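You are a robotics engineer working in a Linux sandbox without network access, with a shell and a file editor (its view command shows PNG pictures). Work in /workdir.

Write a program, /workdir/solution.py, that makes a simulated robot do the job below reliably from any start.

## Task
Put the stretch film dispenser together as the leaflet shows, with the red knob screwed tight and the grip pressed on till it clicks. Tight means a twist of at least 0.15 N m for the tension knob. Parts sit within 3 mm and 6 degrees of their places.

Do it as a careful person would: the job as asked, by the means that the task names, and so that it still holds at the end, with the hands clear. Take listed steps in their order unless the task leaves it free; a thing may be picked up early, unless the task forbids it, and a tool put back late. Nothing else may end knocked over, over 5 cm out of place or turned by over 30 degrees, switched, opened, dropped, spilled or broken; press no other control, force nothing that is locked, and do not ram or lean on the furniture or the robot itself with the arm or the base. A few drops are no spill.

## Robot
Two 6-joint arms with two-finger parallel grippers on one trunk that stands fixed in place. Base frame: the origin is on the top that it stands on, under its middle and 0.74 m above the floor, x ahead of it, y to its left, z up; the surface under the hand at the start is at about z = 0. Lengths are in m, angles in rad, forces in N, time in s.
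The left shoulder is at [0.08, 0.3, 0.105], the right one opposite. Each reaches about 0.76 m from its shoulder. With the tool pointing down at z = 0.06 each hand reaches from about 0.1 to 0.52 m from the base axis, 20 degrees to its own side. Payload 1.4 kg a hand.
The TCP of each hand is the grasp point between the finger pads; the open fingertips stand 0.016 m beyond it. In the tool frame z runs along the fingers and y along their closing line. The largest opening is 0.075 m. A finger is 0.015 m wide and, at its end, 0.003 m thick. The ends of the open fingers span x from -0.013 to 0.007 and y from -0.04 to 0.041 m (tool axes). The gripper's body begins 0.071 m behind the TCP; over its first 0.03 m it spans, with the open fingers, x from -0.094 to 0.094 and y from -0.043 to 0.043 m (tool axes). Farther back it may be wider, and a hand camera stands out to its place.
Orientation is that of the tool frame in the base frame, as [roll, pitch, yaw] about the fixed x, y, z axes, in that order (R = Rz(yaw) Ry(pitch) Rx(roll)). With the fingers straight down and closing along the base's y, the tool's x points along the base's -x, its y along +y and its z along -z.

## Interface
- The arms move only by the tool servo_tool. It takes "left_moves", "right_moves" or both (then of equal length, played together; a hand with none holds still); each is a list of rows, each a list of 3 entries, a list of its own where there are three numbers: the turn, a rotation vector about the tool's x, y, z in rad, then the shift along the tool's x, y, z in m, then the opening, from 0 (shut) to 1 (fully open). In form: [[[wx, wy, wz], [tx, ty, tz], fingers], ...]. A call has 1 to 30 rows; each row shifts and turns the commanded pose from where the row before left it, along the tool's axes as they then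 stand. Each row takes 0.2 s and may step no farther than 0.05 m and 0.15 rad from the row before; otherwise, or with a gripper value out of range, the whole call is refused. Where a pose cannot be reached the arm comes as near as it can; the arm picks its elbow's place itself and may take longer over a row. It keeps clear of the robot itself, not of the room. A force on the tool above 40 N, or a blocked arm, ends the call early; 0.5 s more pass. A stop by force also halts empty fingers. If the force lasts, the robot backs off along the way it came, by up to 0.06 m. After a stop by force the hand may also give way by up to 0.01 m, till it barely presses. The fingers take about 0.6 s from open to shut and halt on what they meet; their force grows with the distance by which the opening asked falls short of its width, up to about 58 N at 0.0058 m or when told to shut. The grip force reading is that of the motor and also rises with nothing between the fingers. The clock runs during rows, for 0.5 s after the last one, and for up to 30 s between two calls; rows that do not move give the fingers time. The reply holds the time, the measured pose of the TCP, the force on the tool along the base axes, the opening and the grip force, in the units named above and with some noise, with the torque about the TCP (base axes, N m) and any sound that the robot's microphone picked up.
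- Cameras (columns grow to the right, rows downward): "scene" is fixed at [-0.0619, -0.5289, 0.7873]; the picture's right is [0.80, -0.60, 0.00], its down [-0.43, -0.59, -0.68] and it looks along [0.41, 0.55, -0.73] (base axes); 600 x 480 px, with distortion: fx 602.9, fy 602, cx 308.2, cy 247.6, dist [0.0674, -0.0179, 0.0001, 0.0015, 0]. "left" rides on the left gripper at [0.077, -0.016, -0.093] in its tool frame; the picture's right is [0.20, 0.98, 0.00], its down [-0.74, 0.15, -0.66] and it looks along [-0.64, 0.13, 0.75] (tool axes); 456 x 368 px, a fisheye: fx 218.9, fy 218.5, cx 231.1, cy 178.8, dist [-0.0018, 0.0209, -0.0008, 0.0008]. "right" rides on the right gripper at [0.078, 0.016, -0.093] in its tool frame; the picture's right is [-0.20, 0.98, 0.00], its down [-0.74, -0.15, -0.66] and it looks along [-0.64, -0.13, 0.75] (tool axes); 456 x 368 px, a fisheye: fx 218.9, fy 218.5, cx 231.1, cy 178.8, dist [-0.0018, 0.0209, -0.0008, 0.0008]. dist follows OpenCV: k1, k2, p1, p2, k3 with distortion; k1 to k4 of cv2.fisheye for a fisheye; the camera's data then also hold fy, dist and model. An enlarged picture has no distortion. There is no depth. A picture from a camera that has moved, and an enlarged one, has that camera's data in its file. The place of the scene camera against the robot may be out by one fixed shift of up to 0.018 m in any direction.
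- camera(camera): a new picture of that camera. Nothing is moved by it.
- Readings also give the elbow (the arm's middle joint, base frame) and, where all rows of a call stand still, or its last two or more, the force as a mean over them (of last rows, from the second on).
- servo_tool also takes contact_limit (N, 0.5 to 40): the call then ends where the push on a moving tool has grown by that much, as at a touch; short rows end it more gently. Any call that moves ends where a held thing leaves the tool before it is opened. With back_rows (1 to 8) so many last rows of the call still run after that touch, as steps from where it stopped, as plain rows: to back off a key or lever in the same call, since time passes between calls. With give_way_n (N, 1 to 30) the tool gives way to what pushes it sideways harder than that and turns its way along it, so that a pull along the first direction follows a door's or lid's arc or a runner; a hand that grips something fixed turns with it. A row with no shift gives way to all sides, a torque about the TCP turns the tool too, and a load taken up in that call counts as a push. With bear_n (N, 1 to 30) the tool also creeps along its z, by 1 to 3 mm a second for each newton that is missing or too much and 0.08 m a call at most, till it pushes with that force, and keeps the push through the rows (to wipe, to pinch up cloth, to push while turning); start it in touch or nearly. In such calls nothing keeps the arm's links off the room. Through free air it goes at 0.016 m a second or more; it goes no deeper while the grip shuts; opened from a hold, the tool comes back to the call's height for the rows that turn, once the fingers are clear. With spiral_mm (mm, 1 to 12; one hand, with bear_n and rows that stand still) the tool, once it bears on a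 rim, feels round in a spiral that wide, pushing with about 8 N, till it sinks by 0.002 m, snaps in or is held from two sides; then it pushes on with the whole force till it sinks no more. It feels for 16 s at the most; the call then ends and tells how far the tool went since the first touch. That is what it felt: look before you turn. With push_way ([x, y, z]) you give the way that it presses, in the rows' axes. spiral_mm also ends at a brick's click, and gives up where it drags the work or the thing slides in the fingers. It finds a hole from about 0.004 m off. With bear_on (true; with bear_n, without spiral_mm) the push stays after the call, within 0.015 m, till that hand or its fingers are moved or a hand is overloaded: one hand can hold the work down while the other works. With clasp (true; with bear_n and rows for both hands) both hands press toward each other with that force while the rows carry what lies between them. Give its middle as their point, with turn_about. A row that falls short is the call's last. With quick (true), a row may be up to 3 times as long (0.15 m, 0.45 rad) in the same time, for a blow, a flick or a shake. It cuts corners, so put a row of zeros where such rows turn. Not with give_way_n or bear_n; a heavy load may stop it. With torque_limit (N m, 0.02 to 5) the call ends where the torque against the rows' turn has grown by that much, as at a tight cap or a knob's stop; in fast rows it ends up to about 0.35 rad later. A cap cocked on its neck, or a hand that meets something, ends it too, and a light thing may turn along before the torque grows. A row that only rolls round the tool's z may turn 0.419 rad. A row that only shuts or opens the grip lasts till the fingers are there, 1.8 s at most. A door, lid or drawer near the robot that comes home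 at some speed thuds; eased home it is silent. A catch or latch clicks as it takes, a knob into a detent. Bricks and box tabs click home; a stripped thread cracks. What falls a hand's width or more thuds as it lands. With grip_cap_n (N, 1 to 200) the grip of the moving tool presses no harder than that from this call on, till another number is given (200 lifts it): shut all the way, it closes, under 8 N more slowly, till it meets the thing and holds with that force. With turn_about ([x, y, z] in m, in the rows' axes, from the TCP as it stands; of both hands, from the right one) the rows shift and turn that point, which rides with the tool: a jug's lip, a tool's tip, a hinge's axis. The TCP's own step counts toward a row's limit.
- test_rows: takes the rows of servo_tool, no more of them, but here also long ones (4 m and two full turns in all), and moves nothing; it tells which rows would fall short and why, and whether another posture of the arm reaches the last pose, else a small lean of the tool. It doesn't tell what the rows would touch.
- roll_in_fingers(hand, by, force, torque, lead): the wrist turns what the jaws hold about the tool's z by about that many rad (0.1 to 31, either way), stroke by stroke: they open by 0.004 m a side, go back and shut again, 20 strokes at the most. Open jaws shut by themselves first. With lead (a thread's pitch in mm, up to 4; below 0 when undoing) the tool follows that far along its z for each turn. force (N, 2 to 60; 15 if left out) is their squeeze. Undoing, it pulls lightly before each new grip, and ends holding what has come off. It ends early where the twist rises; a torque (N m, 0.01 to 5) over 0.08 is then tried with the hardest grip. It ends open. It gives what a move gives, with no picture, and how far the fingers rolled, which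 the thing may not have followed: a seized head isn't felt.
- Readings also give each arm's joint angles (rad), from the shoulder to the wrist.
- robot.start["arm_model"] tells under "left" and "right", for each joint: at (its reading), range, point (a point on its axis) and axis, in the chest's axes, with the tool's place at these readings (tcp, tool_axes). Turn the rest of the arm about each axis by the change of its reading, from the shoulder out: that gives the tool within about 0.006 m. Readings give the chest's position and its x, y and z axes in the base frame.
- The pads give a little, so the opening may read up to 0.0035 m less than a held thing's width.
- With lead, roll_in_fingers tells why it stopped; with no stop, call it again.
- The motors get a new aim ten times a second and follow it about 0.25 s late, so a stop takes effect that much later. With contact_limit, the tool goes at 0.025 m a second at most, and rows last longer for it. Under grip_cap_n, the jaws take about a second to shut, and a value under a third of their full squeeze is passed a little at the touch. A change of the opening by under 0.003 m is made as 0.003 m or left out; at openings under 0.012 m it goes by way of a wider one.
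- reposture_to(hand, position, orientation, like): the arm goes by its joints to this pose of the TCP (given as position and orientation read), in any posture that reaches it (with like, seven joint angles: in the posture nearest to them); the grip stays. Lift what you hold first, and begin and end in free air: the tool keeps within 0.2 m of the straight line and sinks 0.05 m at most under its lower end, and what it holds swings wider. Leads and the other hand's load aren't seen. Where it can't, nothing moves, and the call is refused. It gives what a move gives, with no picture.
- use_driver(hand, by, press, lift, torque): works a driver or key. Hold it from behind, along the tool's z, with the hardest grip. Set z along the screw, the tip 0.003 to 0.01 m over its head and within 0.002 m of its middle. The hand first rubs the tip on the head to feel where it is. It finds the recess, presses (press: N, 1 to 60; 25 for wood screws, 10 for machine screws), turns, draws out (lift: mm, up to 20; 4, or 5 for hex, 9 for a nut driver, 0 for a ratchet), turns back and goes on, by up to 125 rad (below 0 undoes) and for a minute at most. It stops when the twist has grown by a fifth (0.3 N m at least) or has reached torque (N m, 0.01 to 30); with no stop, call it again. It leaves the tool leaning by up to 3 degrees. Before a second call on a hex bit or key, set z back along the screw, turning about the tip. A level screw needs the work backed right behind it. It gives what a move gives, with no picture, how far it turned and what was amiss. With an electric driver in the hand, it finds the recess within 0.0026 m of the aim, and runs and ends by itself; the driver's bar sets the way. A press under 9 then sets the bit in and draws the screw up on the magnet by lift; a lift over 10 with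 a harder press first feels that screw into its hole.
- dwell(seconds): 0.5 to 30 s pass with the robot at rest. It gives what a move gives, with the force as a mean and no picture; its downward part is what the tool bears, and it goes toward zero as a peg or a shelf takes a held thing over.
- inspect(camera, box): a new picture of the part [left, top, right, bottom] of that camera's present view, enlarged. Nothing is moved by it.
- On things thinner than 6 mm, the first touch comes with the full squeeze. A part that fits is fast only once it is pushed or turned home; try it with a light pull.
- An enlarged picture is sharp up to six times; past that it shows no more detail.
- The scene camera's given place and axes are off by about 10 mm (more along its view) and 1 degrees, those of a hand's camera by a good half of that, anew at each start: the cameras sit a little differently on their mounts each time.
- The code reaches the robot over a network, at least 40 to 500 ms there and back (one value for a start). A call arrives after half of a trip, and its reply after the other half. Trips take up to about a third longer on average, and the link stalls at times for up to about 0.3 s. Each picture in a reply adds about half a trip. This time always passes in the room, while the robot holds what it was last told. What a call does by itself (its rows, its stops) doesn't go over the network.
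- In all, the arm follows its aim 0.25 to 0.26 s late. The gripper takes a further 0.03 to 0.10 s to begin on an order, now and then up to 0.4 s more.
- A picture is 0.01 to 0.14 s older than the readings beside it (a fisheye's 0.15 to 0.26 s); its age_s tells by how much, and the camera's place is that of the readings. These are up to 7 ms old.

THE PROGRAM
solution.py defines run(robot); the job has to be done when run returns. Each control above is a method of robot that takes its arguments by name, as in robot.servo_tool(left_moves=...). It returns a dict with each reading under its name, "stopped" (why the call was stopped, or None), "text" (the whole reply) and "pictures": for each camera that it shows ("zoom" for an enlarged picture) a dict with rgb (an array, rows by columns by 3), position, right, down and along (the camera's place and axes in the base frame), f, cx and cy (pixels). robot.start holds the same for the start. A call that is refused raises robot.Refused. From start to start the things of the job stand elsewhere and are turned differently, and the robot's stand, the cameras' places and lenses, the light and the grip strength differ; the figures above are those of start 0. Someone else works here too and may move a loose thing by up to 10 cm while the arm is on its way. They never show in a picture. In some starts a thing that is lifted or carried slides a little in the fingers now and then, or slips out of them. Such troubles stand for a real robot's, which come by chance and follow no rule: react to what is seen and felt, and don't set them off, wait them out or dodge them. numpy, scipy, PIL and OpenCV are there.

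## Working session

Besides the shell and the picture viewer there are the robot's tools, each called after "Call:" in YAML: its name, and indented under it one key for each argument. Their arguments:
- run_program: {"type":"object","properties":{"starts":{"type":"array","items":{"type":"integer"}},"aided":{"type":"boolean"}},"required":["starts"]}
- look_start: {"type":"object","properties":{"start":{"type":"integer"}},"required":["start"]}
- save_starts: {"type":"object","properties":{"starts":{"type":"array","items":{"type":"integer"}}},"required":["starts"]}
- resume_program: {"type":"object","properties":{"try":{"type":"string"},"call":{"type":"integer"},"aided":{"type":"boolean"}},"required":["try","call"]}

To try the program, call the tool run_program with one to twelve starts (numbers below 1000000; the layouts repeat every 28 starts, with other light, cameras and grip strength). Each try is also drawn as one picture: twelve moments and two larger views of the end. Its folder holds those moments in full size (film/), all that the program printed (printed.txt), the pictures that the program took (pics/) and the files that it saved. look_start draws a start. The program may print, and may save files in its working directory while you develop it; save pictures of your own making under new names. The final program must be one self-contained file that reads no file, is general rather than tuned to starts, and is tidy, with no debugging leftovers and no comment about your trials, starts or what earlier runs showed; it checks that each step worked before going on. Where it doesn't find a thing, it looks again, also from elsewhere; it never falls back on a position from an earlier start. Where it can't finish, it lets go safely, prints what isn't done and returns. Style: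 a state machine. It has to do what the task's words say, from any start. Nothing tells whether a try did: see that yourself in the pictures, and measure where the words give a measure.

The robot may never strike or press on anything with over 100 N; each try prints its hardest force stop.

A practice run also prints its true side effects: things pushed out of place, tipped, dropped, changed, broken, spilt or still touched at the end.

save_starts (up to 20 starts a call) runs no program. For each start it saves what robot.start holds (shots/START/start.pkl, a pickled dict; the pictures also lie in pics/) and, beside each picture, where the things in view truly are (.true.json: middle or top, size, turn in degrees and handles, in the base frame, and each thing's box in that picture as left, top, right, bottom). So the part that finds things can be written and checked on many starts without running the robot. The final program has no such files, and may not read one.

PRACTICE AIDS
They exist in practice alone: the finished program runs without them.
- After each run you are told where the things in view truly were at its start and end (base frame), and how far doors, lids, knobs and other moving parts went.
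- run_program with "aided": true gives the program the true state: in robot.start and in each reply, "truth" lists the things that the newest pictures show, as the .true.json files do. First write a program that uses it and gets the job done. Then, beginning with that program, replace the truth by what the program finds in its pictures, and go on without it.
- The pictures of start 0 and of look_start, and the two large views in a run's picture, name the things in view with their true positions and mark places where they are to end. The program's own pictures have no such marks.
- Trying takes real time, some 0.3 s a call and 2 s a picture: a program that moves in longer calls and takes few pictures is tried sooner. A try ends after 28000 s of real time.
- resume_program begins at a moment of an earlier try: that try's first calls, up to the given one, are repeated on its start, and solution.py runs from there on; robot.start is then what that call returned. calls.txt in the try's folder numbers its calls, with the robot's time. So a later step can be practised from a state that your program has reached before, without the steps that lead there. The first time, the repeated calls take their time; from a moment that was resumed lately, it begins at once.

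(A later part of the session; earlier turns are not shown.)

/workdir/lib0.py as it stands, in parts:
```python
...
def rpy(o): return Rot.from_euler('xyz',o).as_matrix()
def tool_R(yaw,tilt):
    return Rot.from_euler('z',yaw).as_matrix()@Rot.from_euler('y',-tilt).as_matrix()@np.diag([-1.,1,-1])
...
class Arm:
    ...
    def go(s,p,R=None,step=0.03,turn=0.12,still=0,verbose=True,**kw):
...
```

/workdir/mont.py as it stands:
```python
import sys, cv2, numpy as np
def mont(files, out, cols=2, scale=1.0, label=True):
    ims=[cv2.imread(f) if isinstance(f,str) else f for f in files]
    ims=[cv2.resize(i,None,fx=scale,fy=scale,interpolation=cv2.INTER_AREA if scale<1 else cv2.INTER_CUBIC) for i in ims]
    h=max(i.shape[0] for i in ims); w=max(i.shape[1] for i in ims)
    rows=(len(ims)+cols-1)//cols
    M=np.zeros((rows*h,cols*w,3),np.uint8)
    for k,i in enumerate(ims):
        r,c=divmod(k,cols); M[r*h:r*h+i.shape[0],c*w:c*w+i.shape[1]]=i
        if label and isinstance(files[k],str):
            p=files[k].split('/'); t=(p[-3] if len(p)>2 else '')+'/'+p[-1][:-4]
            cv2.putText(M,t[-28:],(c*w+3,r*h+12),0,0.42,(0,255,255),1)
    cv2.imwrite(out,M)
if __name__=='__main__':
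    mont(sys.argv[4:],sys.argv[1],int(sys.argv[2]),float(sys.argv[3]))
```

View /workdir/v/a.png

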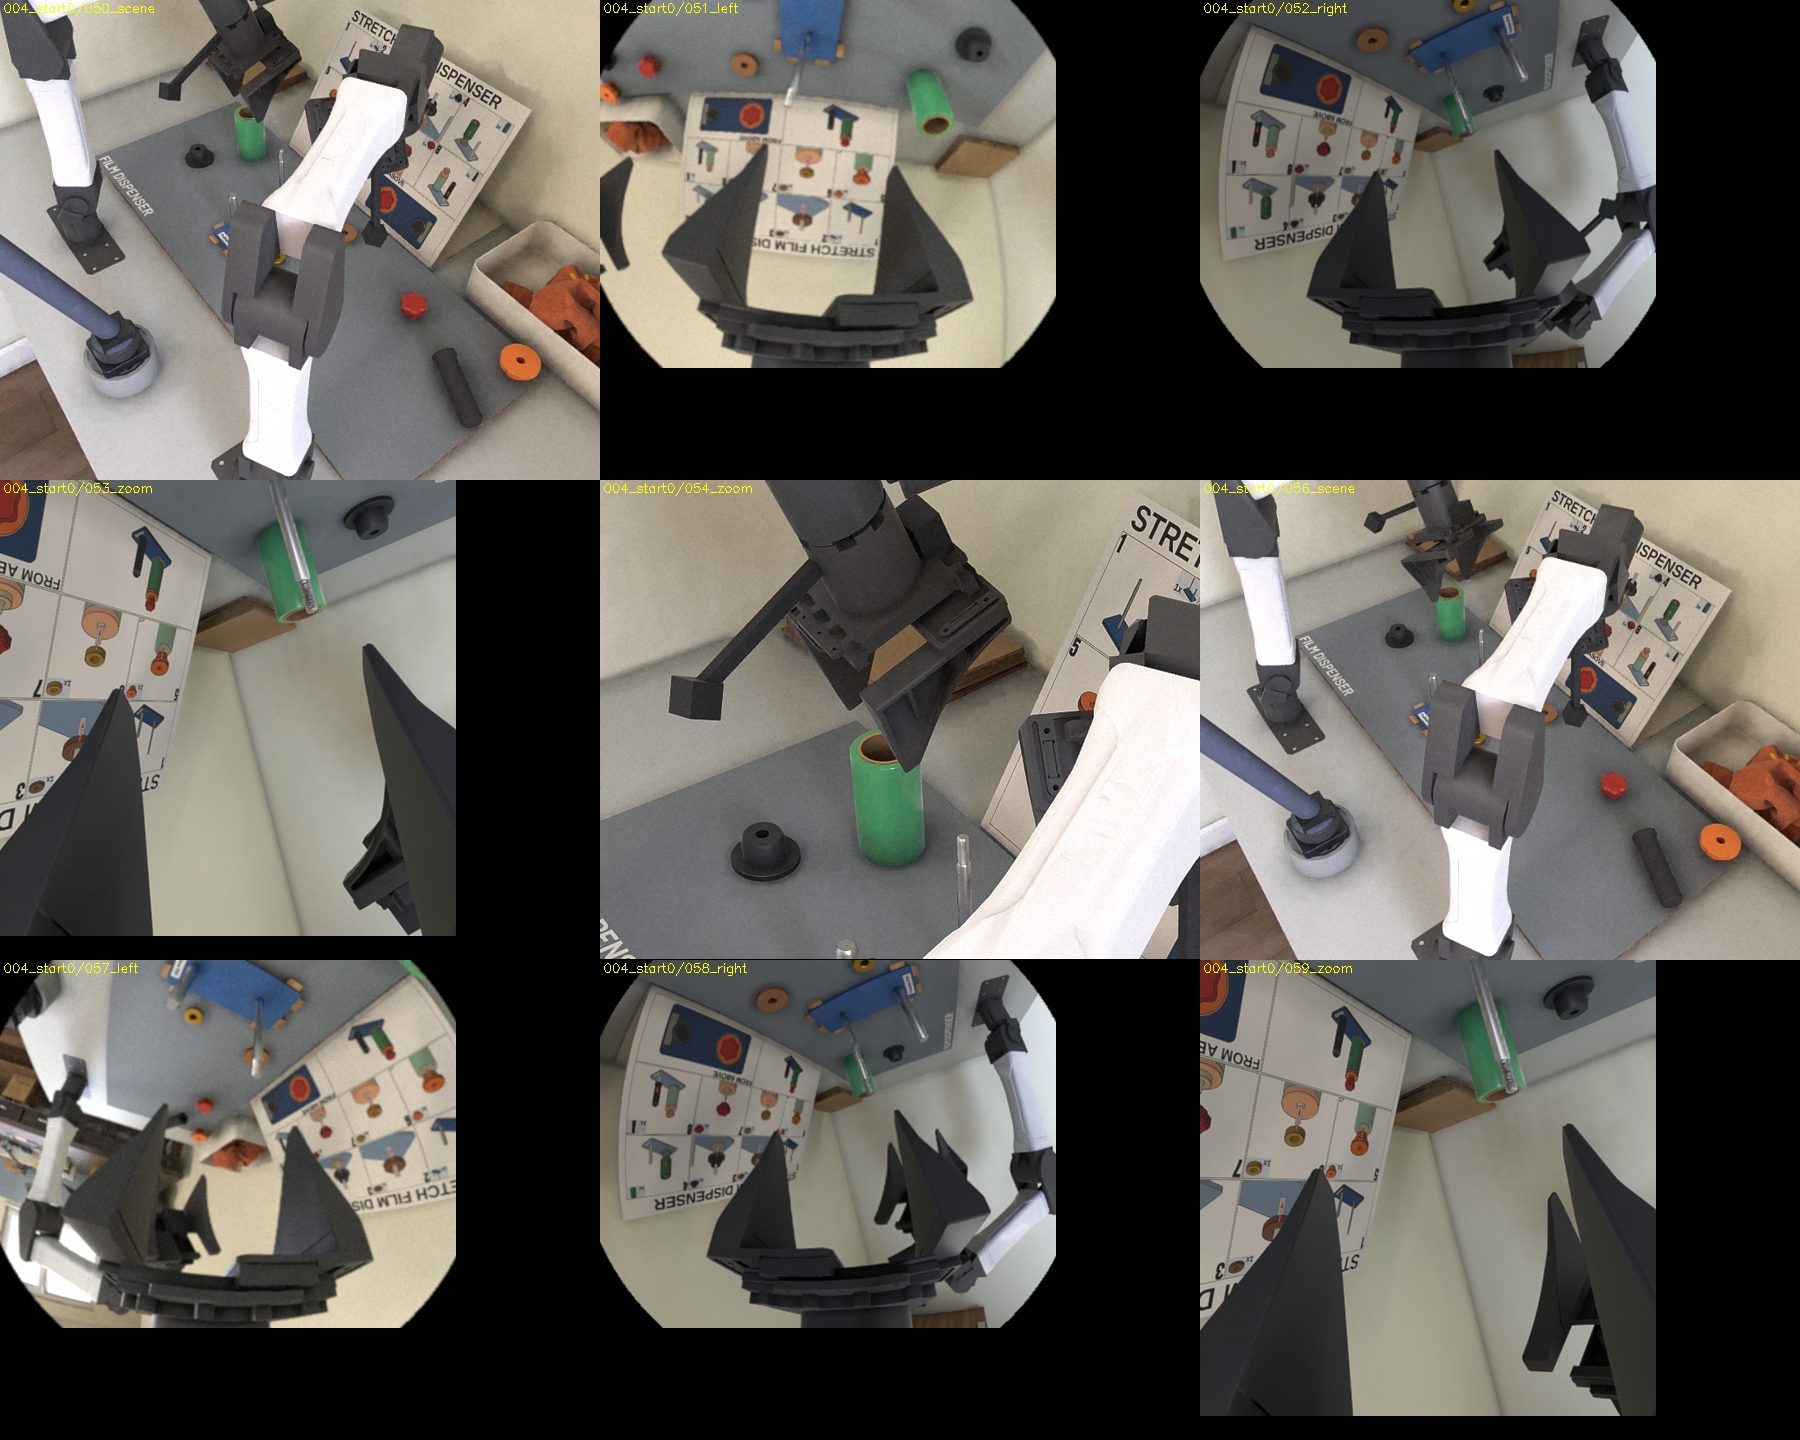

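```bash
cd /workdir; cat > kin0.py <<'EOF'
import numpy as np, pickle
from scipy.spatial.transform import Rotation as Rot
from lib0 import *
J=[0,1,3,4,5,6]
def rot(w):
    t=np.linalg.norm(w)
    if t<1e-12: return np.eye(3)
    k=w/t; K=np.array([[0,-k[2],k[1]],[k[2],0,-k[0]],[-k[1],k[0],0]])
    return np.eye(3)+np.sin(t)*K+(1-np.cos(t))*K@K
class Kin:
    def __init__(s,start,side):
        m=start['arm_model'][side]; c=np.array(start['chest position'])
        s.at=np.array(m['at'])[J]; s.rng=np.array(m['range'])[J]; s.pt=np.array(m['point'])[J]+c
        s.ax=np.array(m['axis'])[J]; s.ax/=np.linalg.norm(s.ax,axis=1)[:,None]
        s.tcp=np.array(m['tcp'])+c; s.R0=Rot.from_matrix(np.array(m['tool_axes']).T).as_matrix()
    def fk(s,q,full=False):
        R=np.eye(3); t=np.zeros(3); P=[];A=[]
        for i in range(6):
            P.append(R@s.pt[i]+t); A.append(R@s.ax[i])
            Ri=rot(s.ax[i]*(q[i]-s.at[i])); t=t+R@(s.pt[i]-Ri@s.pt[i]); R=R@Ri
        if full: return R@s.tcp+t,R@s.R0,np.array(P),np.array(A)
        return R@s.tcp+t,R@s.R0
    def ik(s,p,R,q=None):
        q=s.at.copy() if q is None else q.copy()
        for it in range(60):
            pp,RR,P,A=s.fk(q,True)
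            e=np.r_[p-pp,0.3*Rot.from_matrix(R@RR.T).as_rotvec()]
            if np.linalg.norm(e)<1e-5: break
            Jm=np.vstack([np.cross(A,pp-P).T,0.3*A.T])
            d=np.linalg.solve(Jm.T@Jm+1e-5*np.eye(6),Jm.T@e)
            q+=d*min(1,0.3/np.abs(d).max()); q[2]=max(q[2],0.0)
        return q,np.linalg.norm(e),np.min(np.r_[q-s.rng[:,0],s.rng[:,1]-q])
if __name__=='__main__':
    st=pickle.load(open('shots/0/start.pkl','rb'))
    K={s:Kin(st,s) for s in('left','right')}
    for l in pickle.load(open('runs/004_start0/log.pkl','rb'))[::6]+pickle.load(open('runs/004_start0/log.pkl','rb'))[-4:]:
        s=l['side']; p,R=K[s].fk(np.array(l['r'][s+'_joint angles'])[J])
        print(s,(p-l['r'][s+'_position'])*1e3,np.degrees(Rot.from_matrix(R@rpy(l['r'][s+'_orientation']).T).as_rotvec()))
    k=K['left']
    for y in (0.065,0.115,0.215):
        az=np.arctan2(y-0.3,0.375-0.06)
        for z in (0.17,0.19,0.21,0.24,0.27):
            row=[]
            for dy in (0,30,60,90,110):
                for a in range(-20,70,2):
                    q,e,m=k.ik(np.array([0.375,y,z]),tool_R(az-np.radians(dy),np.radians(a)))
                    if e<1e-4 and m>0.02: break
                else: a=None
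                row.append(a)
            print(y,z,row)
    for s in range(20):
        st=pickle.load(open(f'shots/{s}/start.pkl','rb'))
        print(s,st['left_position'],st['left_orientation'],st['right_position'],st['chest position'],st['pictures']['scene']['position'],st['pictures']['scene']['f'],st['pictures']['left']['f'],st['pictures']['left']['rgb'].shape,st['pictures']['scene']['rgb'].shape)
EOF
python3 kin0.py; cat runs/004_start0/pics/05[34]_zoom.json runs/004_start0/pics/052_right.json
```

```text
left [-0.223   0.1292 -0.1199] [-0.0021  0.084  -0.0232]
left [-0.1183  0.189  -0.4359] [-0.0611  0.1398 -0.038 ]
left [-0.2008  0.28   -0.0238] [-0.0064 -0.0321  0.1432]
left [ 0.0477  0.4792 -0.0173] [ 0.0342 -0.0334  0.0787]
left [ 0.1215 -0.0684  0.1634] [-0.0431 -0.088  -0.0696]
left [0.0274 0.2471 0.2637] [-0.0509 -0.0319  0.0125]
left [0.245  0.2295 0.0619] [-0.0508 -0.0317  0.0232]
left [-0.0267 -0.0594  0.0433] [-0.039  -0.0186  0.058 ]
right [-0.0996  0.0805  0.0087] [-0.0329  0.0385 -0.031 ]
left [-0.4284 -0.0709  0.235 ] [-0.033   0.0284 -0.0594]
left [-0.0861  0.014  -0.0831] [ 0.0156  0.0251 -0.0425]
0.065 0.17 [10, 10, 16, None, -20]
0.065 0.19 [14, 16, 22, None, None]
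0.065 0.21 [18, 20, 30, None, None]
0.065 0.24 [22, 26, 42, None, None]
0.065 0.27 [28, 32, 54, None, None]
0.115 0.17 [8, 8, 10, None, -20]
0.115 0.19 [12, 12, 18, None, -20]
0.115 0.21 [14, 16, 26, None, None]
0.115 0.24 [20, 24, 40, None, None]
0.115 0.27 [26, 30, 52, None, None]
0.215 0.17 [4, 4, 4, None, -20]
0.215 0.19 [8, 8, 14, None, -20]
0.215 0.21 [12, 14, 22, None, None]
0.215 0.24 [18, 20, 38, None, None]
0.215 0.27 [24, 28, 54, None, None]
0 [0.398, 0.2968, 0.1076] [-3.138, -0.019, -3.14] [0.3982, -0.2966, 0.1167] [0.0, 0.0001, 0.105] [-0.0619 -0.5289  0.7873] 602.9 218.9 (368, 456, 3) (480, 600, 3)
1 [0.2449, 0.4945, 0.1152] [3.126, 0.009, -3.14] [0.398, -0.2966, 0.1187] [0.0001, -0.0001, 0.1052] [ 0.0099 -0.0501  1.109 ] 581.6 218.9 (368, 456, 3) (480, 600, 3)
2 [0.3988, 0.2966, 0.1225] [-3.136, -0.019, -3.142] [0.3977, -0.2968, 0.1184] [-0.0001, -0.0001, 0.1051] [-0.0272 -0.0519  0.9774] 652.5 218.9 (368, 456, 3) (480, 600, 3)
3 [0.388, 0.2205, 0.1213] [-3.142, -0.023, 3.141] [0.3993, -0.2966, 0.1265] [0.0001, -0.0, 0.1048] [-0.3723 -0.8682  1.2946] 652.5 218.9 (368, 456, 3) (480, 600, 3)
4 [0.3971, 0.2965, 0.1106] [-3.136, -0.026, 3.142] [0.3959, -0.2966, 0.1193] [0.0, -0.0, 0.105] [ 0.0531 -0.0462  0.9973] 642.8 218.9 (368, 456, 3) (480, 600, 3)
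5 [0.3977, 0.2966, 0.1099] [-3.136, -0.023, -3.142] [0.3973, -0.2967, 0.1181] [-0.0001, -0.0001, 0.1052] [0.0576 0.0694 1.0383] 579.0 218.9 (368, 456, 3) (480, 600, 3)
6 [0.3075, 0.2965, 0.1128] [-3.136, -0.011, 3.14] [0.3968, -0.2965, 0.1178] [0.0, -0.0002, 0.1049] [0.0037 0.2698 0.9979] 652.5 218.9 (368, 456, 3) (480, 600, 3)
7 [0.397, 0.2972, 0.134] [-3.138, -0.028, -3.141] [0.3968, -0.2967, 0.1185] [0.0002, 0.0002, 0.1049] [0.042  0.2182 1.0299] 608.1 218.9 (368, 456, 3) (480, 600, 3)
8 [0.2198, 0.5088, 0.1096] [3.138, -0.007, 3.14] [0.3959, -0.2966, 0.1193] [0.0001, -0.0, 0.1052] [-0.0848  0.0136  0.5943] 255.7 218.9 (368, 456, 3) (480, 600, 3)
9 [0.3982, 0.2965, 0.107] [-3.136, -0.023, -3.141] [0.397, -0.2967, 0.1184] [0.0002, 0.0002, 0.1049] [ 0.0297 -0.1604  1.0157] 505.4 218.9 (368, 456, 3) (480, 600, 3)
10 [0.3971, 0.2973, 0.1106] [3.141, -0.023, -3.142] [0.3973, -0.2967, 0.1189] [-0.0001, 0.0, 0.105] [-0.0662  0.025   1.0121] 652.5 218.9 (368, 456, 3) (480, 600, 3)
11 [0.3968, 0.2965, 0.1338] [-3.136, -0.028, -3.14] [0.3973, -0.2965, 0.1185] [-0.0, -0.0001, 0.1048] [0.0241 0.0238 1.0498] 572.8 218.9 (368, 456, 3) (480, 600, 3)
12 [0.3971, 0.2968, 0.1105] [-3.138, -0.026, -3.141] [0.3976, -0.2969, 0.1183] [-0.0001, -0.0001, 0.1051] [-0.0751 -0.2621  1.334 ] 652.5 218.9 (368, 456, 3) (480, 600, 3)
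13 [0.2118, 0.5174, 0.1095] [3.128, -0.002, -3.138] [0.3977, -0.2968, 0.118] [-0.0, 0.0001, 0.1051] [-0.0093 -0.0154  1.0015] 641.1 218.9 (368, 456, 3) (480, 600, 3)
14 [0.3071, 0.2974, 0.1144] [-3.138, -0.011, -3.14] [0.3986, -0.2962, 0.1186] [-0.0, 0.0001, 0.105] [-0.0686 -0.5262  0.733 ] 543.0 218.9 (368, 456, 3) (480, 600, 3)
15 [0.2335, 0.5043, 0.1225] [3.129, 0.005, -3.138] [0.3951, -0.2967, 0.1213] [-0.0001, 0.0, 0.1051] [0.0444 0.1467 1.0547] 621.5 218.9 (368, 456, 3) (480, 600, 3)
16 [0.3969, 0.2967, 0.1201] [-3.136, -0.027, -3.14] [0.3994, -0.2967, 0.1264] [0.0, -0.0, 0.105] [ 0.076  -0.0143  1.0201] 648.7 218.9 (368, 456, 3) (480, 600, 3)
17 [0.395, 0.2964, 0.1114] [-3.135, -0.031, 3.142] [0.3989, -0.2968, 0.117] [0.0001, 0.0, 0.105] [0.0803 0.0275 1.0409] 597.6 218.9 (368, 456, 3) (480, 600, 3)
18 [0.394, 0.297, 0.1098] [-3.138, -0.036, -3.14] [0.3979, -0.2966, 0.1181] [0.0001, -0.0001, 0.105] [-0.7991 -1.198   1.5401] 652.5 218.9 (368, 456, 3) (480, 600, 3)
19 [0.3058, 0.2973, 0.1181] [-3.14, -0.018, -3.14] [0.3948, -0.2964, 0.1205] [-0.0, 0.0001, 0.1051] [0.0212 0.0204 1.0447] 562.2 218.9 (368, 456, 3) (480, 600, 3)
{"position": [0.3109, -0.1635, 0.2603], "right": [-0.9024, 0.4054, 0.1468], "down": [0.1619, 0.0031, 0.9868], "along": [0.3995, 0.9142, -0.0683], "f": 441.1, "cx": 230.7, "cy": 224.7, "age_s": 0.204}{"position": [-0.0619, -0.5289, 0.7873], "right": [0.8032, -0.5957, 0.0], "down": [-0.4344, -0.5858, -0.6842], "along": [0.4076, 0.5496, -0.7293], "f": 1453.0, "cx": 427.3, "cy": 592.0, "age_s": 0.045}{"position": [0.3109, -0.1635, 0.2603], "right": [-0.9023, 0.4054, 0.1468], "down": [0.1619, 0.0031, 0.9868], "along": [0.3995, 0.9142, -0.0684], "f": 218.9, "cx": 231.1, "cy": 178.8, "fy": 218.5, "dist": [-0.0018, 0.0209, -0.0008, 0.0008], "model": "fisheye",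 "age_s": 0.196}
```

```bash
cd /workdir; cat > cam0.py <<'EOF'
import cv2
class Cam:
    def __init__(s,d):
        s.d=d; s.rgb=d.get('rgb'); s.p=np.array(d['position'],float)
        s.R=Rot.from_matrix(np.array([d['right'],d['down'],d['along']]).T).as_matrix()
        s.f=np.array([d['f'],d.get('fy',d['f'])]); s.c=np.array([d['cx'],d['cy']]); s.k=np.array(d.get('dist',[0]*5),float); s.model=d.get('model')
    def proj_c(s,X):
        X=np.atleast_2d(X)
        if s.model=='fisheye':
            r=np.hypot(X[:,0],X[:,1])+1e-12; t=np.arctan2(r,X[:,2]); k=s.k
            td=t*(1+k[0]*t**2+k[1]*t**4+k[2]*t**6+k[3]*t**8)
            return X[:,:2]*(td/r)[:,None]*s.f+s.c
        x,y=(X[:,:2]/np.maximum(X[:,2:],1e-6)).T; r2=x*x+y*y; k=s.k
        g=1+k[0]*r2+k[1]*r2**2+k[4]*r2**3
        return np.c_[x*g+2*k[2]*x*y+k[3]*(r2+2*x*x),y*g+k[2]*(r2+2*y*y)+2*k[3]*x*y]*s.f+s.c
    def proj(s,X): return s.proj_c((np.atleast_2d(X)-s.p)@s.R)
class Rec:
    def __init__(s,robot):
        s._r=robot; s.start=robot.start; s.Refused=robot.Refused; s.log=[]; s.last=robot.start; s.tag=''
    def __getattr__(s,n):
        def f(**kw):
            r=getattr(s._r,n)(**kw)
            if 'left_position' in r: s.last=r
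            s.log.append(dict(call=n,kw=kw,r=r,tag=s.tag,state={k:v for k,v in s.last.items() if k!='pictures'}))
            return r
        return f
    def save(s): pickle.dump(dict(start=s.start,log=s.log),open('log.pkl','wb'))
EOF
cat lib0.py cam0.py > solution.py; cat >> solution.py <<'EOF'
def handcam(robot,side):
    d=dict(robot.start['pictures'][side]); c=Cam(d)
    p0=np.array(robot.start[side+'_position']); R0=rpy(robot.start[side+'_orientation'])
    p=np.array(robot.last[side+'_position']); R=rpy(robot.last[side+'_orientation'])
    c.p=p+R@R0.T@(c.p-p0); c.R=R@R0.T@c.R
    return c
def zoom(robot,name,pts,m=12):
    c=Cam(robot.start['pictures']['scene']) if name=='scene' else handcam(robot,name)
    uv=c.proj(np.array(pts)); h,w=c.rgb.shape[:2]
    b=[max(0,uv[:,0].min()-m),max(0,uv[:,1].min()-m),min(w,uv[:,0].max()+m),min(h,uv[:,1].max()+m)]
    try: return robot.inspect(camera=name,box=[int(v) for v in b])
    except robot.Refused as e: print('refused',b,e)
def cube(c,s): return [np.array(c)+np.array([i,j,k])*np.array(s)/2 for i in(-1,1) for j in(-1,1) for k in(-1,1)]
def run(robot):
    robot=Rec(robot)
    T={t['name']:t for t in robot.start['truth']}
    L=Arm(robot,'left'); R=Arm(robot,'right')
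    L.go(L.p+[0,0,0.03]); L.go([0.33,0.33,0.23],tool_R(0,0.35))
    R.go(R.p+[0,0,0.03]); R.go([0.33,-0.33,0.23],tool_R(0,0.35))
    F=np.array(T['dispenser frame']['centre'])
    fpts=cube([F[0],F[1],0.016],[0.19,0.1,0.008])+[[F[0]+0.05,F[1],0.17],[F[0]-0.05,F[1],0.12]]
    rng=np.random.default_rng(1)
    for A,poses in ((L,[(.25,.25,.2,-30,15),(.22,.2,.15,-30,0),(.28,.3,.15,-60,0),(.35,.3,.16,-90,10),(.42,.28,.2,-120,25),(.3,.18,.22,-30,20),(.375,F[1],.21,-30,20),(.375,F[1],.21,-60,22),(.375,F[1],.21,0,22),(.375,F[1],.28,-30,35),(.3,.05,.22,10,25),(.22,.05,.2,10,20),(.2,.15,.12,-20,0),(.2,.25,.08,-40,0),(.3,.26,.08,-70,0),(.3,.26,.2,-70,40),(.25,.25,.2,-30,15),(.33,.33,.23,0,20)]),
                    (R,[(.25,-.1,.2,50,15),(.25,-.05,.12,60,0),(.35,-.05,.12,90,5),(.4,-.05,.2,100,25),(.3,0,.2,60,25),(.2,0,.2,45,20),(.3,-.1,.1,80,0),(.3,-.05,.2,70,40),(.25,-.1,.2,50,15)])):
        for x,y,z,yaw,a in poses:
            A.go([x,y,z],tool_R(np.radians(yaw),np.radians(a)),still=1)
            robot.tag='frame'; robot.camera(camera=A.side); zoom(robot,A.side,fpts)
    robot.tag='scene'; zoom(robot,'scene',fpts,5)
    robot.save()
EOF
```

```text
(no output)
```

Call:
run_program:
  starts: [0]
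  aided: true

```text
start 0: the program ran to its end; ended at 75 s after 86 calls; force stops 1, the hardest at 40 N; side effects: film frame tipped; picture: runs/005_start0/film.png
truly, at the start (base frame, m): brake disc middle [0.428, 0.012, 0.017], turned 66.0 degrees; black core plug middle [0.325, 0.35, 0.026], turned -90.0 degrees; stretch film roll middle [0.42, 0.303, 0.062], turned 77.0 degrees; orange core plug middle [0.46, -0.35, 0.027], turned -67.0 degrees; thrust collar middle [0.298, 0.036, 0.017], turned -39.0 degrees; tension knob middle [0.411, -0.182, 0.025], turned -159.0 degrees; rubber grip middle [0.361, -0.325, 0.029], turned -114.0 degrees; dispenser frame middle [0.325, 0.115, 0.09], turned -180.0 degrees; orange t-shirt middle [0.597, -0.347, 0.04], its own corners (two of the hem, then the upper outer ends) [[0.553, -0.354, 0.006], [0.598, -0.355, 0.005], [0.652, -0.425, 0.005], [0.584, -0.237, 0.005]], the middle of its top edge [0.644, -0.332, 0.006], 19% lying open; white clothes tub middle [0.599, -0.34, 0.038], turned -90.0 degrees; grey work board middle [0.325, 0.05, 0.009], turned -90.0 degrees; leaflet middle [0.599, 0.08, 0.133], turned -90.0 degrees; bundle of card pads middle [0.606, 0.57, 0.014], turned -87.0 degrees
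truly, at the end (base frame, m): brake disc middle [0.428, 0.012, 0.017], turned 66.0 degrees; black core plug middle [0.325, 0.35, 0.026], turned -90.0 degrees; stretch film roll middle [0.42, 0.303, 0.062], turned 77.0 degrees; orange core plug middle [0.46, -0.35, 0.027], turned -67.0 degrees; thrust collar middle [0.298, 0.036, 0.017], turned -39.0 degrees; tension knob middle [0.411, -0.182, 0.025], turned -159.0 degrees; rubber grip middle [0.371, -0.33, 0.029], turned -27.0 degrees; dispenser frame middle [0.323, 0.229, 0.034], turned -177.0 degrees; grey work board middle [0.325, 0.05, 0.009], turned -90.0 degrees; leaflet middle [0.599, 0.08, 0.133], turned -90.0 degrees
 19.8] q [0.826, 0.103, 0.0, 1.902, 1.042, 1.674, 0.817] F [-3.0, -11.5, 18.4] None []
left t 40.1 cmd [0.2  0.25 0.08] err mm [ 17.3 -85.6 -33.9] deg [ 3.3 -5.1 26.8] q [0.7, -0.052, 0.0, 2.189, 0.998, 1.677, 0.469] F [0.6, 3.2, -3.3] stopped in row 4 (left hand): the force on the tool passed its limit at 40 N (the readings are from after the stop); the commanded pose is now the measured one []
left t 42.7 cmd [0.3  0.26 0.08] err mm [ 15.4 -93.6   7.6] deg [-11.5  -8.5  27.1] q [0.49, 0.009, 0.0, 1.951, 0.939, 1.52, -0.25] F [-1.2, -0.4, -0.1] None []
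left t 45.4 cmd [0.3  0.26 0.2 ] err mm [ -4.3 -74.2   4.9] deg [-11.5  -8.3  27. ] q [0.258, -0.648, 0.0, 2.18, 0.724, 1.183, -0.311] F [-0.9, -1.1, -1.5] None []
left t 48.3 cmd [0.25 0.25 0.2 ] err mm [  7.1 -96.5   2.9] deg [-11.8  -8.4  26.8] q [0.625, -0.346, 0.0, 1.826, 1.19, 1.688, 0.562] F [-0.7, 0.9, -0.3] None []
left t 50.8 cmd [0.33 0.33 0.23] err mm [-44.6 -66.1 -11.2] deg [-11.4  -8.4  26.8] q [0.089, -0.41, 0.0, 1.806, 1.251, 1.623, 0.586] F [-0.9, -0.3, -1.3] None []
right t 54.2 cmd [ 0.25 -0.1   0.2 ] err mm [-0.6 -0.7 -2.6] deg [-0.3  0.6 -0.5] q [0.808, -0.016, 0.0, 1.536, 1.368, 1.552, -0.054] F [-0.6, -1.5, -0.5] None []
right t 56.5 cmd [ 0.25 -0.05  0.12] err mm [-0.3 -1.5 -2.4] deg [-0.1  0.6 -0.4] q [0.93, 0.332, 0.0, 1.468, 1.351, 1.564, -0.11] F [-1.7, -3.2, -0.9] None []
right t 59.0 cmd [ 0.35 -0.05  0.12] err mm [-1.7  0.7 -3.8] deg [-0.4  0.1 -0.2] q [0.773, 0.506, 0.0, 1.211, 1.37, 1.511, -0.792] F [-1.2, -0.6, -0.5] None []
right t 61.3 cmd [ 0.4  -0.05  0.2 ] err mm [ -7.2   5.6 -23.1] deg [-4.  -2.2 -2.5] q [0.623, 0.541, 0.0, 0.908, 1.491, 1.267, -1.052] F [-5.0, -3.4, -3.8] None []
right t 64.0 cmd [0.3 0.  0.2] err mm [-12.    6.  -31.7] deg [-5.2  0.3 -2.3] q [0.948, 0.274, 0.0, 1.34, 1.169, 1.59, -0.073] F [1.4, 2.1, 0.7] None []
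right t 66.3 cmd [0.2 0.  0.2] err mm [-12.5  10.  -32.2] deg [-5.3  0.  -2.7] q [1.218, 0.199, 0.0, 1.422, 1.295, 1.759, 0.447] F [-0.6, -1.3, -0.8] None []
right t 69.1 cmd [ 0.3 -0.1  0.1] err mm [-16.8  -2.4 -17.4] deg [-4.6 -0.4 -2.7] q [0.829, 0.302, 0.0, 1.66, 1.234, 1.628, -0.518] F [0.8, -1.1, -0.5] None []
right t 71.8 cmd [ 0.3  -0.05  0.2 ] err mm [-14.9   4.5 -25.4] deg [-5.8 -0.6 -2.6] q [0.803, -0.112, 0.0, 1.801, 0.864, 1.396, -0.335] F [-1.2, -0.7, -1.0] None []
right t 74.3 cmd [ 0.25 -0.1   0.2 ] err mm [-17.8   6.8 -20.5] deg [-4.7 -0.1 -2.7] q [0.909, -0.003, 0.0, 1.595, 1.353, 1.642, 0.068] F [0.7, -0.5, -1.2] None []
```

```bash
cd /workdir; D=$(ls -d runs/* | tail -1); echo $D; cut -c1-150 $D/printed.txt; python3 mont.py v/a.png 6 0.6 $(ls $D/pics/*zoom.png | head -28)
```

```text
runs/005_start0
left t 0.9 cmd [0.398  0.2968 0.1376] err mm [-0.9 -0.2  1.2] deg [ 0.  -0.4 -0.1] q [0.007, 0.449, 0.0, 1.222, 1.484, 1.567, 0.007] F [2.7, -0.2, 0.4
left t 2.4 cmd [0.33 0.33 0.23] err mm [-0.5 -1.2 -3.1] deg [0.3 0.2 0.1] q [-0.11, -0.08, 0.0, 1.484, 1.391, 1.538, -0.103] F [2.9, -0.6, 2.3] None [
right t 3.3 cmd [ 0.3982 -0.2966  0.1467] err mm [ 7.9  0.8 -2.6] deg [ 0.  -2.6  0.1] q [0.009, 0.468, 0.0, 1.168, 1.496, 1.564, 0.0] F [-3.8, 0.8, -
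right t 4.8 cmd [ 0.33 -0.33  0.23] err mm [-0.3  0.8 -0.8] deg [-0.3  0.2 -0.1] q [-0.11, -0.073, 0.0, 1.468, 1.403, 1.539, -0.103] F [1.9, 1.7, 2.7]
left t 6.7 cmd [0.25 0.25 0.2 ] err mm [ 1.2  1.6 -1.1] deg [ 0.2 -0.   0.6] q [0.25, -0.302, 0.0, 1.766, 1.424, 1.506, -0.257] F [0.8, 0.4, 0.7] None
left t 8.8 cmd [0.22 0.2  0.15] err mm [0.  0.  1.1] deg [-0.5 -0.1 -0.1] q [0.548, -0.15, 0.0, 1.859, 1.428, 1.564, 0.023] F [-0.1, 0.4, 0.3] None []
left t 11.3 cmd [0.28 0.3  0.15] err mm [-1.5 -1.2 -0.7] deg [0.2 0.  0.1] q [0.164, -0.103, 0.0, 1.829, 1.417, 1.574, -0.881] F [-1.8, -0.5, -0.4] No
left t 13.9 cmd [0.35 0.3  0.16] err mm [ 0.9 -0.5  0. ] deg [ 0.1 -0.3 -0.1] q [0.052, 0.075, 0.0, 1.588, 1.464, 1.398, -1.518] F [1.0, 0.9, 1.3] Non
left t 15.6 cmd [0.42 0.28 0.2 ] err mm [-55.5  15.7 -34.6] deg [11.9 -3.7 23.9] q [0.037, 0.143, 0.0, 1.489, 1.529, 1.353, -1.641] F [-0.2, 0.3, -0.2
left t 19.9 cmd [0.3  0.18 0.22] err mm [ -5.1 -24.2 -66.5] deg [11.5 -3.7 23.7] q [0.691, -0.021, 0.0, 1.733, 1.237, 1.929, 0.51] F [0.0, 0.5, 1.1] N
left t 22.2 cmd [0.375 0.115 0.21 ] err mm [ 14.7  13.1 -69.3] deg [11.4 -4.1 24. ] q [0.586, 0.323, 0.0, 1.391, 1.196, 1.911, 0.407] F [-2.0, 1.2, -1
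left t 24.8 cmd [0.375 0.115 0.21 ] err mm [ 14.9  13.  -71.9] deg [12.  -3.3 24.1] q [0.564, 0.288, 0.0, 1.443, 1.127, 1.726, -0.119] F [-0.2, 0.9, -
left t 28.1 cmd [0.375 0.115 0.21 ] err mm [ 15.3  14.1 -69.5] deg [11.6 -3.4 23.7] q [0.609, 0.374, 0.0, 1.328, 1.328, 2.075, 0.958] F [-1.2, 1.0, -0
left t 30.6 cmd [0.375 0.115 0.28 ] err mm [ 13.6  -0.2 -72.3] deg [12.1 -3.3 24.6] q [0.674, 0.185, 0.0, 1.353, 1.166, 2.046, 0.405] F [0.9, -0.8, 1.
left t 33.1 cmd [0.3  0.05 0.22] err mm [ 52.4  -1.  -82.1] deg [11.9 -4.5 18.9] q [0.862, 0.522, 0.0, 1.134, 1.527, 2.171, 1.344] F [3.2, -2.6, 1.0] 
left t 35.3 cmd [0.22 0.05 0.2 ] err mm [ 59.8 -22.8 -92.7] deg [12.1 -4.2 19.5] q [1.009, 0.449, 0.0, 1.353, 1.494, 2.066, 1.532] F [2.0, -4.8, 1.6] 
left t 38.0 cmd [0.2  0.15 0.12] err mm [ 44.3 -71.2 -45.7] deg [-1.3 -7.9 19.8] q [0.826, 0.103, 0.0, 1.902, 1.042, 1.674, 0.817] F [-3.0, -11.5, 18.
left t 40.1 cmd [0.2  0.25 0.08] err mm [ 17.3 -85.6 -33.9] deg [ 3.3 -5.1 26.8] q [0.7, -0.052, 0.0, 2.189, 0.998, 1.677, 0.469] F [0.6, 3.2, -3.3] s
left t 42.7 cmd [0.3  0.26 0.08] err mm [ 15.4 -93.6   7.6] deg [-11.5  -8.5  27.1] q [0.49, 0.009, 0.0, 1.951, 0.939, 1.52, -0.25] F [-1.2, -0.4, -0.
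left t 45.4 cmd [0.3  0.26 0.2 ] err mm [ -4.3 -74.2   4.9] deg [-11.5  -8.3  27. ] q [0.258, -0.648, 0.0, 2.18, 0.724, 1.183, -0.311] F [-0.9, -1.1, 
left t 48.3 cmd [0.25 0.25 0.2 ] err mm [  7.1 -96.5   2.9] deg [-11.8  -8.4  26.8] q [0.625, -0.346, 0.0, 1.826, 1.19, 1.688, 0.562] F [-0.7, 0.9, -0
left t 50.8 cmd [0.33 0.33 0.23] err mm [-44.6 -66.1 -11.2] deg [-11.4  -8.4  26.8] q [0.089, -0.41, 0.0, 1.806, 1.251, 1.623, 0.586] F [-0.9, -0.3, -
right t 54.2 cmd [ 0.25 -0.1   0.2 ] err mm [-0.6 -0.7 -2.6] deg [-0.3  0.6 -0.5] q [0.808, -0.016, 0.0, 1.536, 1.368, 1.552, -0.054] F [-0.6, -1.5, -
right t 56.5 cmd [ 0.25 -0.05  0.12] err mm [-0.3 -1.5 -2.4] deg [-0.1  0.6 -0.4] q [0.93, 0.332, 0.0, 1.468, 1.351, 1.564, -0.11] F [-1.7, -3.2, -0.9
right t 59.0 cmd [ 0.35 -0.05  0.12] err mm [-1.7  0.7 -3.8] deg [-0.4  0.1 -0.2] q [0.773, 0.506, 0.0, 1.211, 1.37, 1.511, -0.792] F [-1.2, -0.6, -0.
right t 61.3 cmd [ 0.4  -0.05  0.2 ] err mm [ -7.2   5.6 -23.1] deg [-4.  -2.2 -2.5] q [0.623, 0.541, 0.0, 0.908, 1.491, 1.267, -1.052] F [-5.0, -3.4,
right t 64.0 cmd [0.3 0.  0.2] err mm [-12.    6.  -31.7] deg [-5.2  0.3 -2.3] q [0.948, 0.274, 0.0, 1.34, 1.169, 1.59, -0.073] F [1.4, 2.1, 0.7] None
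right t 66.3 cmd [0.2 0.  0.2] err mm [-12.5  10.  -32.2] deg [-5.3  0.  -2.7] q [1.218, 0.199, 0.0, 1.422, 1.295, 1.759, 0.447] F [-0.6, -1.3, -0.8] 
right t 69.1 cmd [ 0.3 -0.1  0.1] err mm [-16.8  -2.4 -17.4] deg [-4.6 -0.4 -2.7] q [0.829, 0.302, 0.0, 1.66, 1.234, 1.628, -0.518] F [0.8, -1.1, -0.5
right t 71.8 cmd [ 0.3  -0.05  0.2 ] err mm [-14.9   4.5 -25.4] deg [-5.8 -0.6 -2.6] q [0.803, -0.112, 0.0, 1.801, 0.864, 1.396, -0.335] F [-1.2, -0.7
right t 74.3 cmd [ 0.25 -0.1   0.2 ] err mm [-17.8   6.8 -20.5] deg [-4.7 -0.1 -2.7] q [0.909, -0.003, 0.0, 1.595, 1.353, 1.642, 0.068] F [0.7, -0.5, 
```

View /workdir/v/a.png

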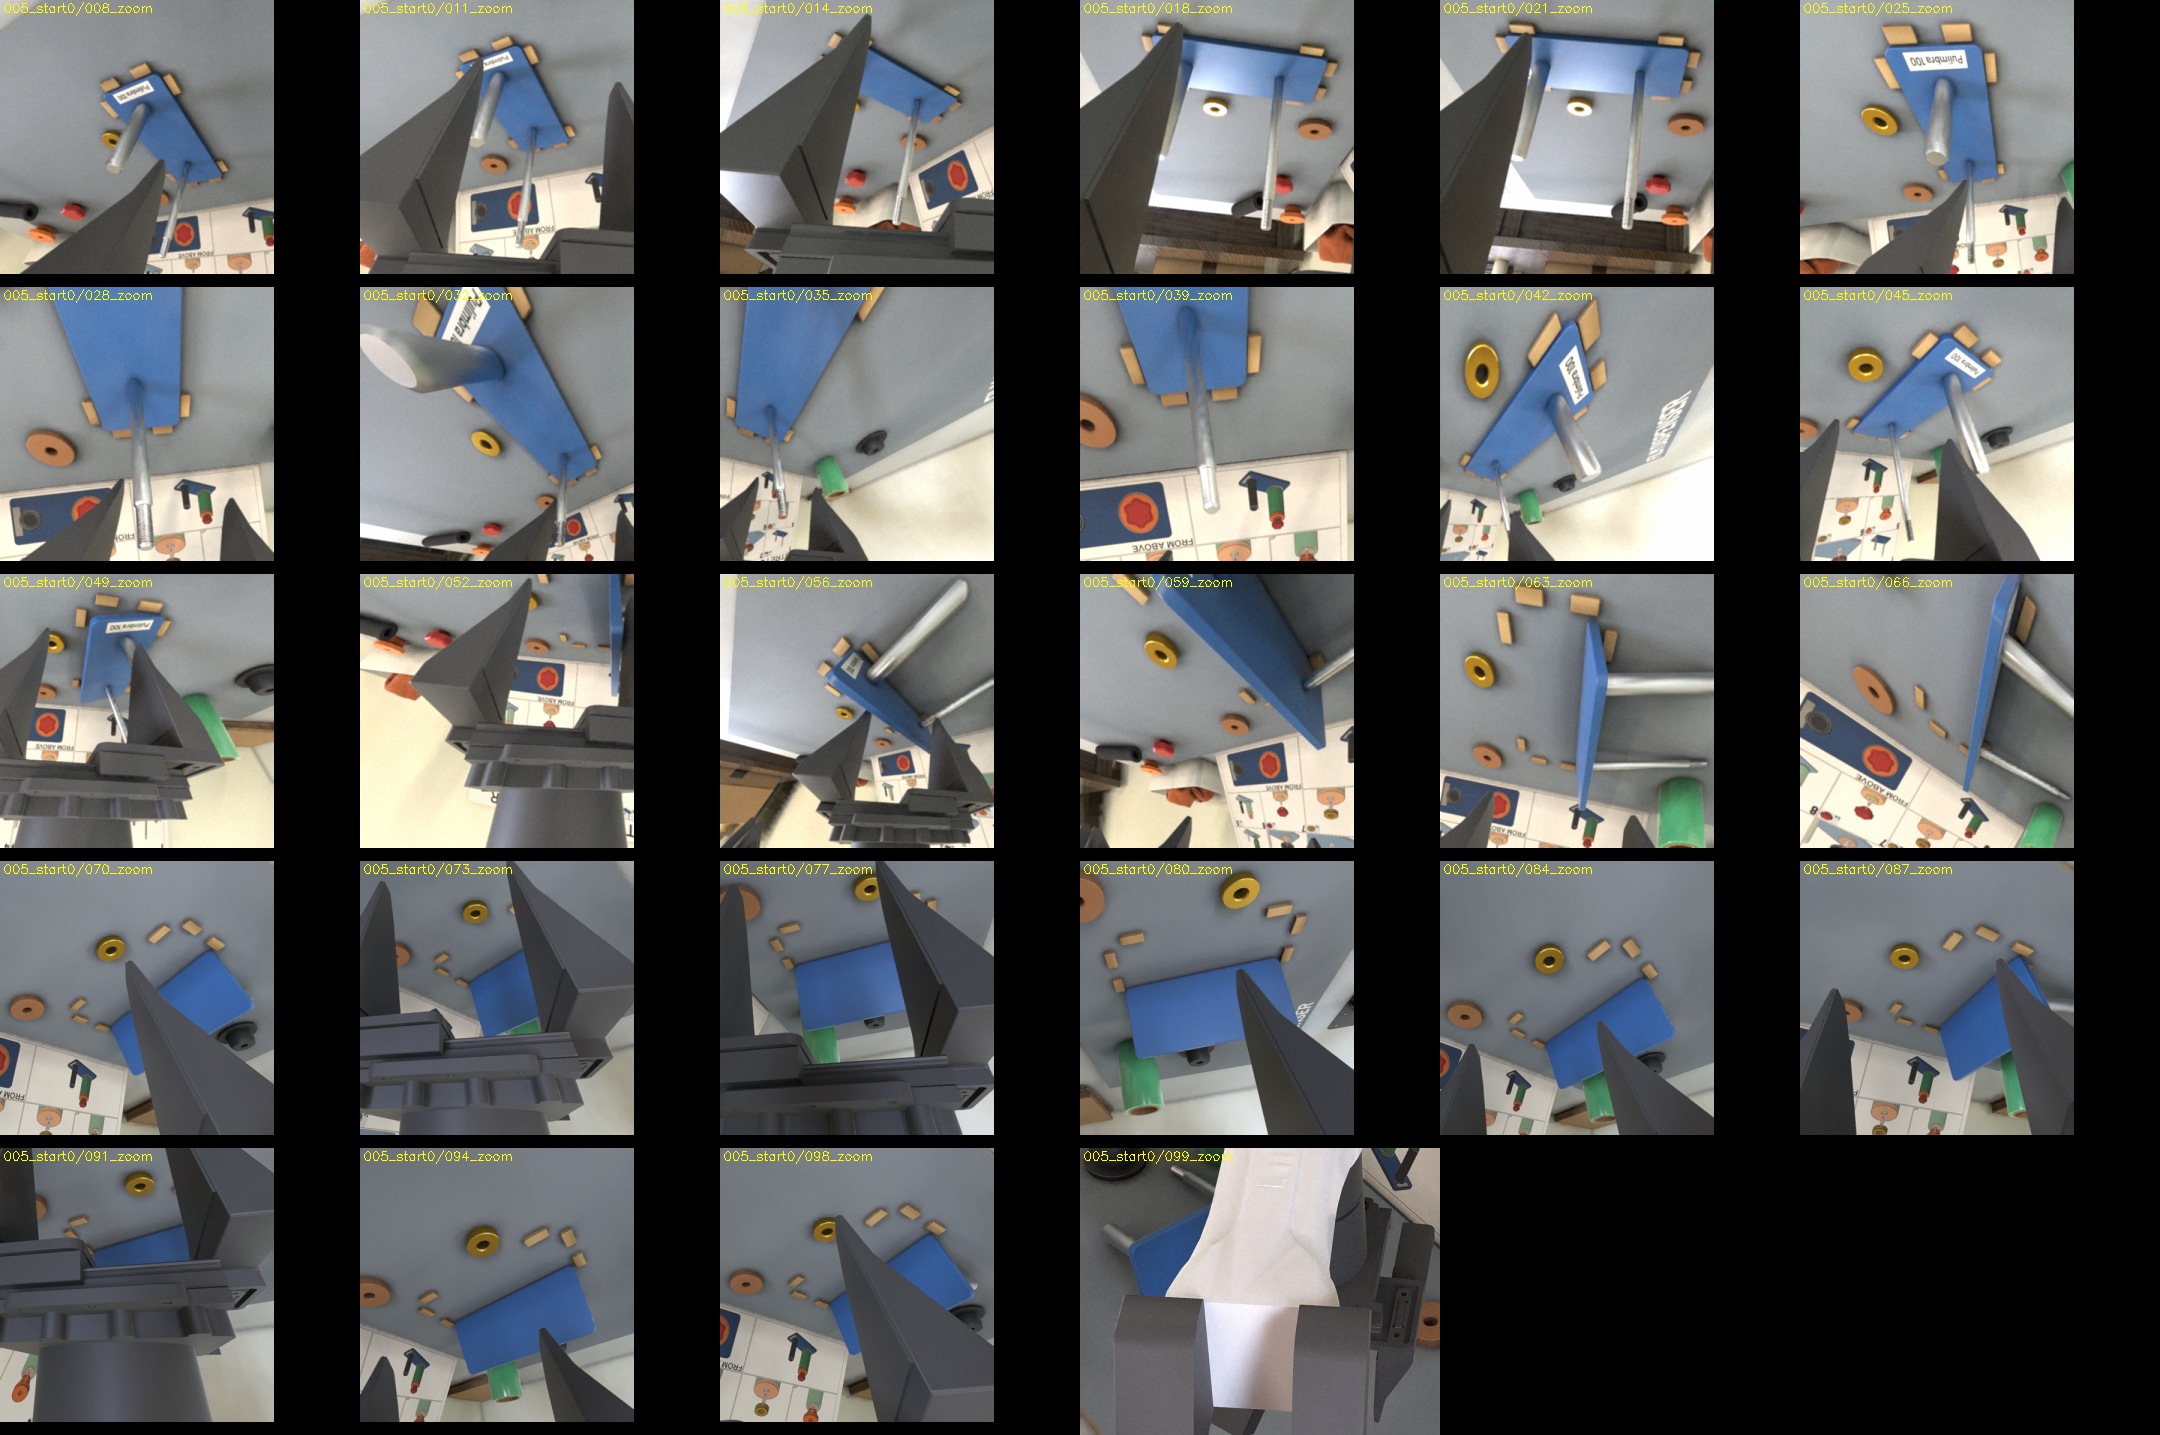

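```bash
cd /workdir; python3 - <<'EOF'
import pickle,numpy as np
D=pickle.load(open('runs/005_start0/log.pkl','rb'))
std=set(D['start'])
for i,l in enumerate(D['log']):
    r=l['r']
    if l['call']=='servo_tool':
        ex=[t for t in r['text'].split('\n') if t.split(':')[0] not in std and 'mean force' not in t and 'joints allow' not in t]
        if ex or r['stopped']: print(i,r['stopped'],ex,[k for k in r if k not in std])
    elif l['call']=='inspect' and i<30:
        z=r['pictures']['zoom']; c=D['log'][i-1]['r']['pictures']['left']
        print(i,l['kw'],r['text'],z['rgb'].shape,z['f'],z['cx'],z['cy'],z['along'],c['along'])
print([ (k,v) for k,v in D['log'][0]['r'].items() if 'allow' in k or 'mean' in k])
EOF
```

```text
6 {'camera': 'left', 'box': [96, 42, 231, 237]} 1.80 times; it has an f, cx and cy of its own (456, 456, 3) 393.8 391.8 332.1 [ 0.776  -0.2823 -0.564 ] [ 0.7761 -0.2823 -0.564 ]
9 {'camera': 'left', 'box': [121, 98, 262, 314]} 1.72 times; it has an f, cx and cy of its own (456, 456, 3) 376.4 317.3 159.9 [ 0.6235 -0.2119 -0.7526] [ 0.6234 -0.2119 -0.7526]
12 {'camera': 'left', 'box': [98, 136, 253, 322]} 1.86 times; it has an f, cx and cy of its own (456, 456, 3) 406.9 372.7 92.1 [ 0.4379 -0.485  -0.757 ] [ 0.4379 -0.485  -0.757 ]
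15 {'camera': 'left', 'box': [122, 132, 273, 287]} 2.51 times; it has an f, cx and cy of its own (456, 456, 3) 548.7 333.6 130.3 [ 0.1363 -0.7627 -0.6323] [ 0.1365 -0.7625 -0.6324]
16 None ['left hand out of reach, approached as far as the arm can: row 2 (row 2: joint 4 at its end (1 is at the shoulder); short by 0.018 m and 0.122 rad)'] ['left hand out of reach, approached as far as the arm can', "left joints allow a turn about the tool's z of"]
18 {'camera': 'left', 'box': [126, 127, 277, 277]} 2.64 times; it has an f, cx and cy of its own (456, 456, 3) 577.1 324.0 151.8 [ 0.0489 -0.8001 -0.5978] [ 0.0489 -0.8001 -0.5978]
21 {'camera': 'left', 'box': [89, 0, 238, 253]} 1.23 times; it has an f, cx and cy of its own (456, 456, 3) 268.5 359.1 344.7 [ 0.8812  0.139  -0.4518] [ 0.8812  0.139  -0.4518]
24 {'camera': 'left', 'box': [102, 0, 302, 233]} 1.37 times; it has an f, cx and cy of its own (456, 456, 3) 299.0 295.8 369.9 [ 0.8836  0.1428 -0.4459] [ 0.8836  0.1428 -0.446 ]
27 {'camera': 'left', 'box': [30, 0, 275, 241]} 0.81 times; it has an f, cx and cy of its own (456, 456, 3) 178.4 382.4 382.4 [ 0.7963 -0.2985 -0.526 ] [ 0.7963 -0.2985 -0.5261]
34 None ['left hand out of reach, approached as far as the arm can: row 6 (row 6: joint 4 at its end (1 is at the shoulder); short by 0.013 m and 0.087 rad)'] ['left hand out of reach, approached as far as the arm can', "left joints allow a turn about the tool's z of"]
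43 stopped in row 4 (left hand): the force on the tool passed its limit at 40 N (the readings are from after the stop); the commanded pose is now the measured one ['stops so far: 1, the hardest at 40 N', 'stopped in row 4 (left hand): the force on the tool passed its limit at 40 N (the readings are from after the stop); the commanded pose is now the measured one'] ["left joints allow a turn about the tool's z of", 'stops so far', 'stopped in row 4 (left hand)']
46 None ['stops so far: 1, the hardest at 40 N'] ["left joints allow a turn about the tool's z of", 'stops so far']
49 None ['stops so far: 1, the hardest at 40 N'] ["left joints allow a turn about the tool's z of", 'stops so far']
52 None ['stops so far: 1, the hardest at 40 N'] ["left joints allow a turn about the tool's z of", 'stops so far']
55 None ['stops so far: 1, the hardest at 40 N'] ["left joints allow a turn about the tool's z of", 'stops so far']
58 None ['stops so far: 1, the hardest at 40 N'] ["right joints allow a turn about the tool's z of", 'stops so far']
61 None ['stops so far: 1, the hardest at 40 N'] ["right joints allow a turn about the tool's z of", 'stops so far']
64 None ['stops so far: 1, the hardest at 40 N'] ["right joints allow a turn about the tool's z of", 'stops so far']
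67 None ['right hand out of reach, approached as far as the arm can: row 4 (row 4: joint 4 at its end (1 is at the shoulder); short by 0.026 m and 0.105 rad)', 'stops so far: 1, the hardest at 40 N'] ['right hand out of reach, approached as far as the arm can', "right joints allow a turn about the tool's z of", 'stops so far']
70 None ['stops so far: 1, the hardest at 40 N'] ["right joints allow a turn about the tool's z of", 'stops so far']
73 None ['stops so far: 1, the hardest at 40 N'] ["right joints allow a turn about the tool's z of", 'stops so far']
76 None ['stops so far: 1, the hardest at 40 N'] ["right joints allow a turn about the tool's z of", 'stops so far']
79 None ['stops so far: 1, the hardest at 40 N'] ["right joints allow a turn about the tool's z of", 'stops so far']
82 None ['stops so far: 1, the hardest at 40 N'] ["right joints allow a turn about the tool's z of", 'stops so far']
[("left joints allow a turn about the tool's z of", [2.094, -2.094])]
```

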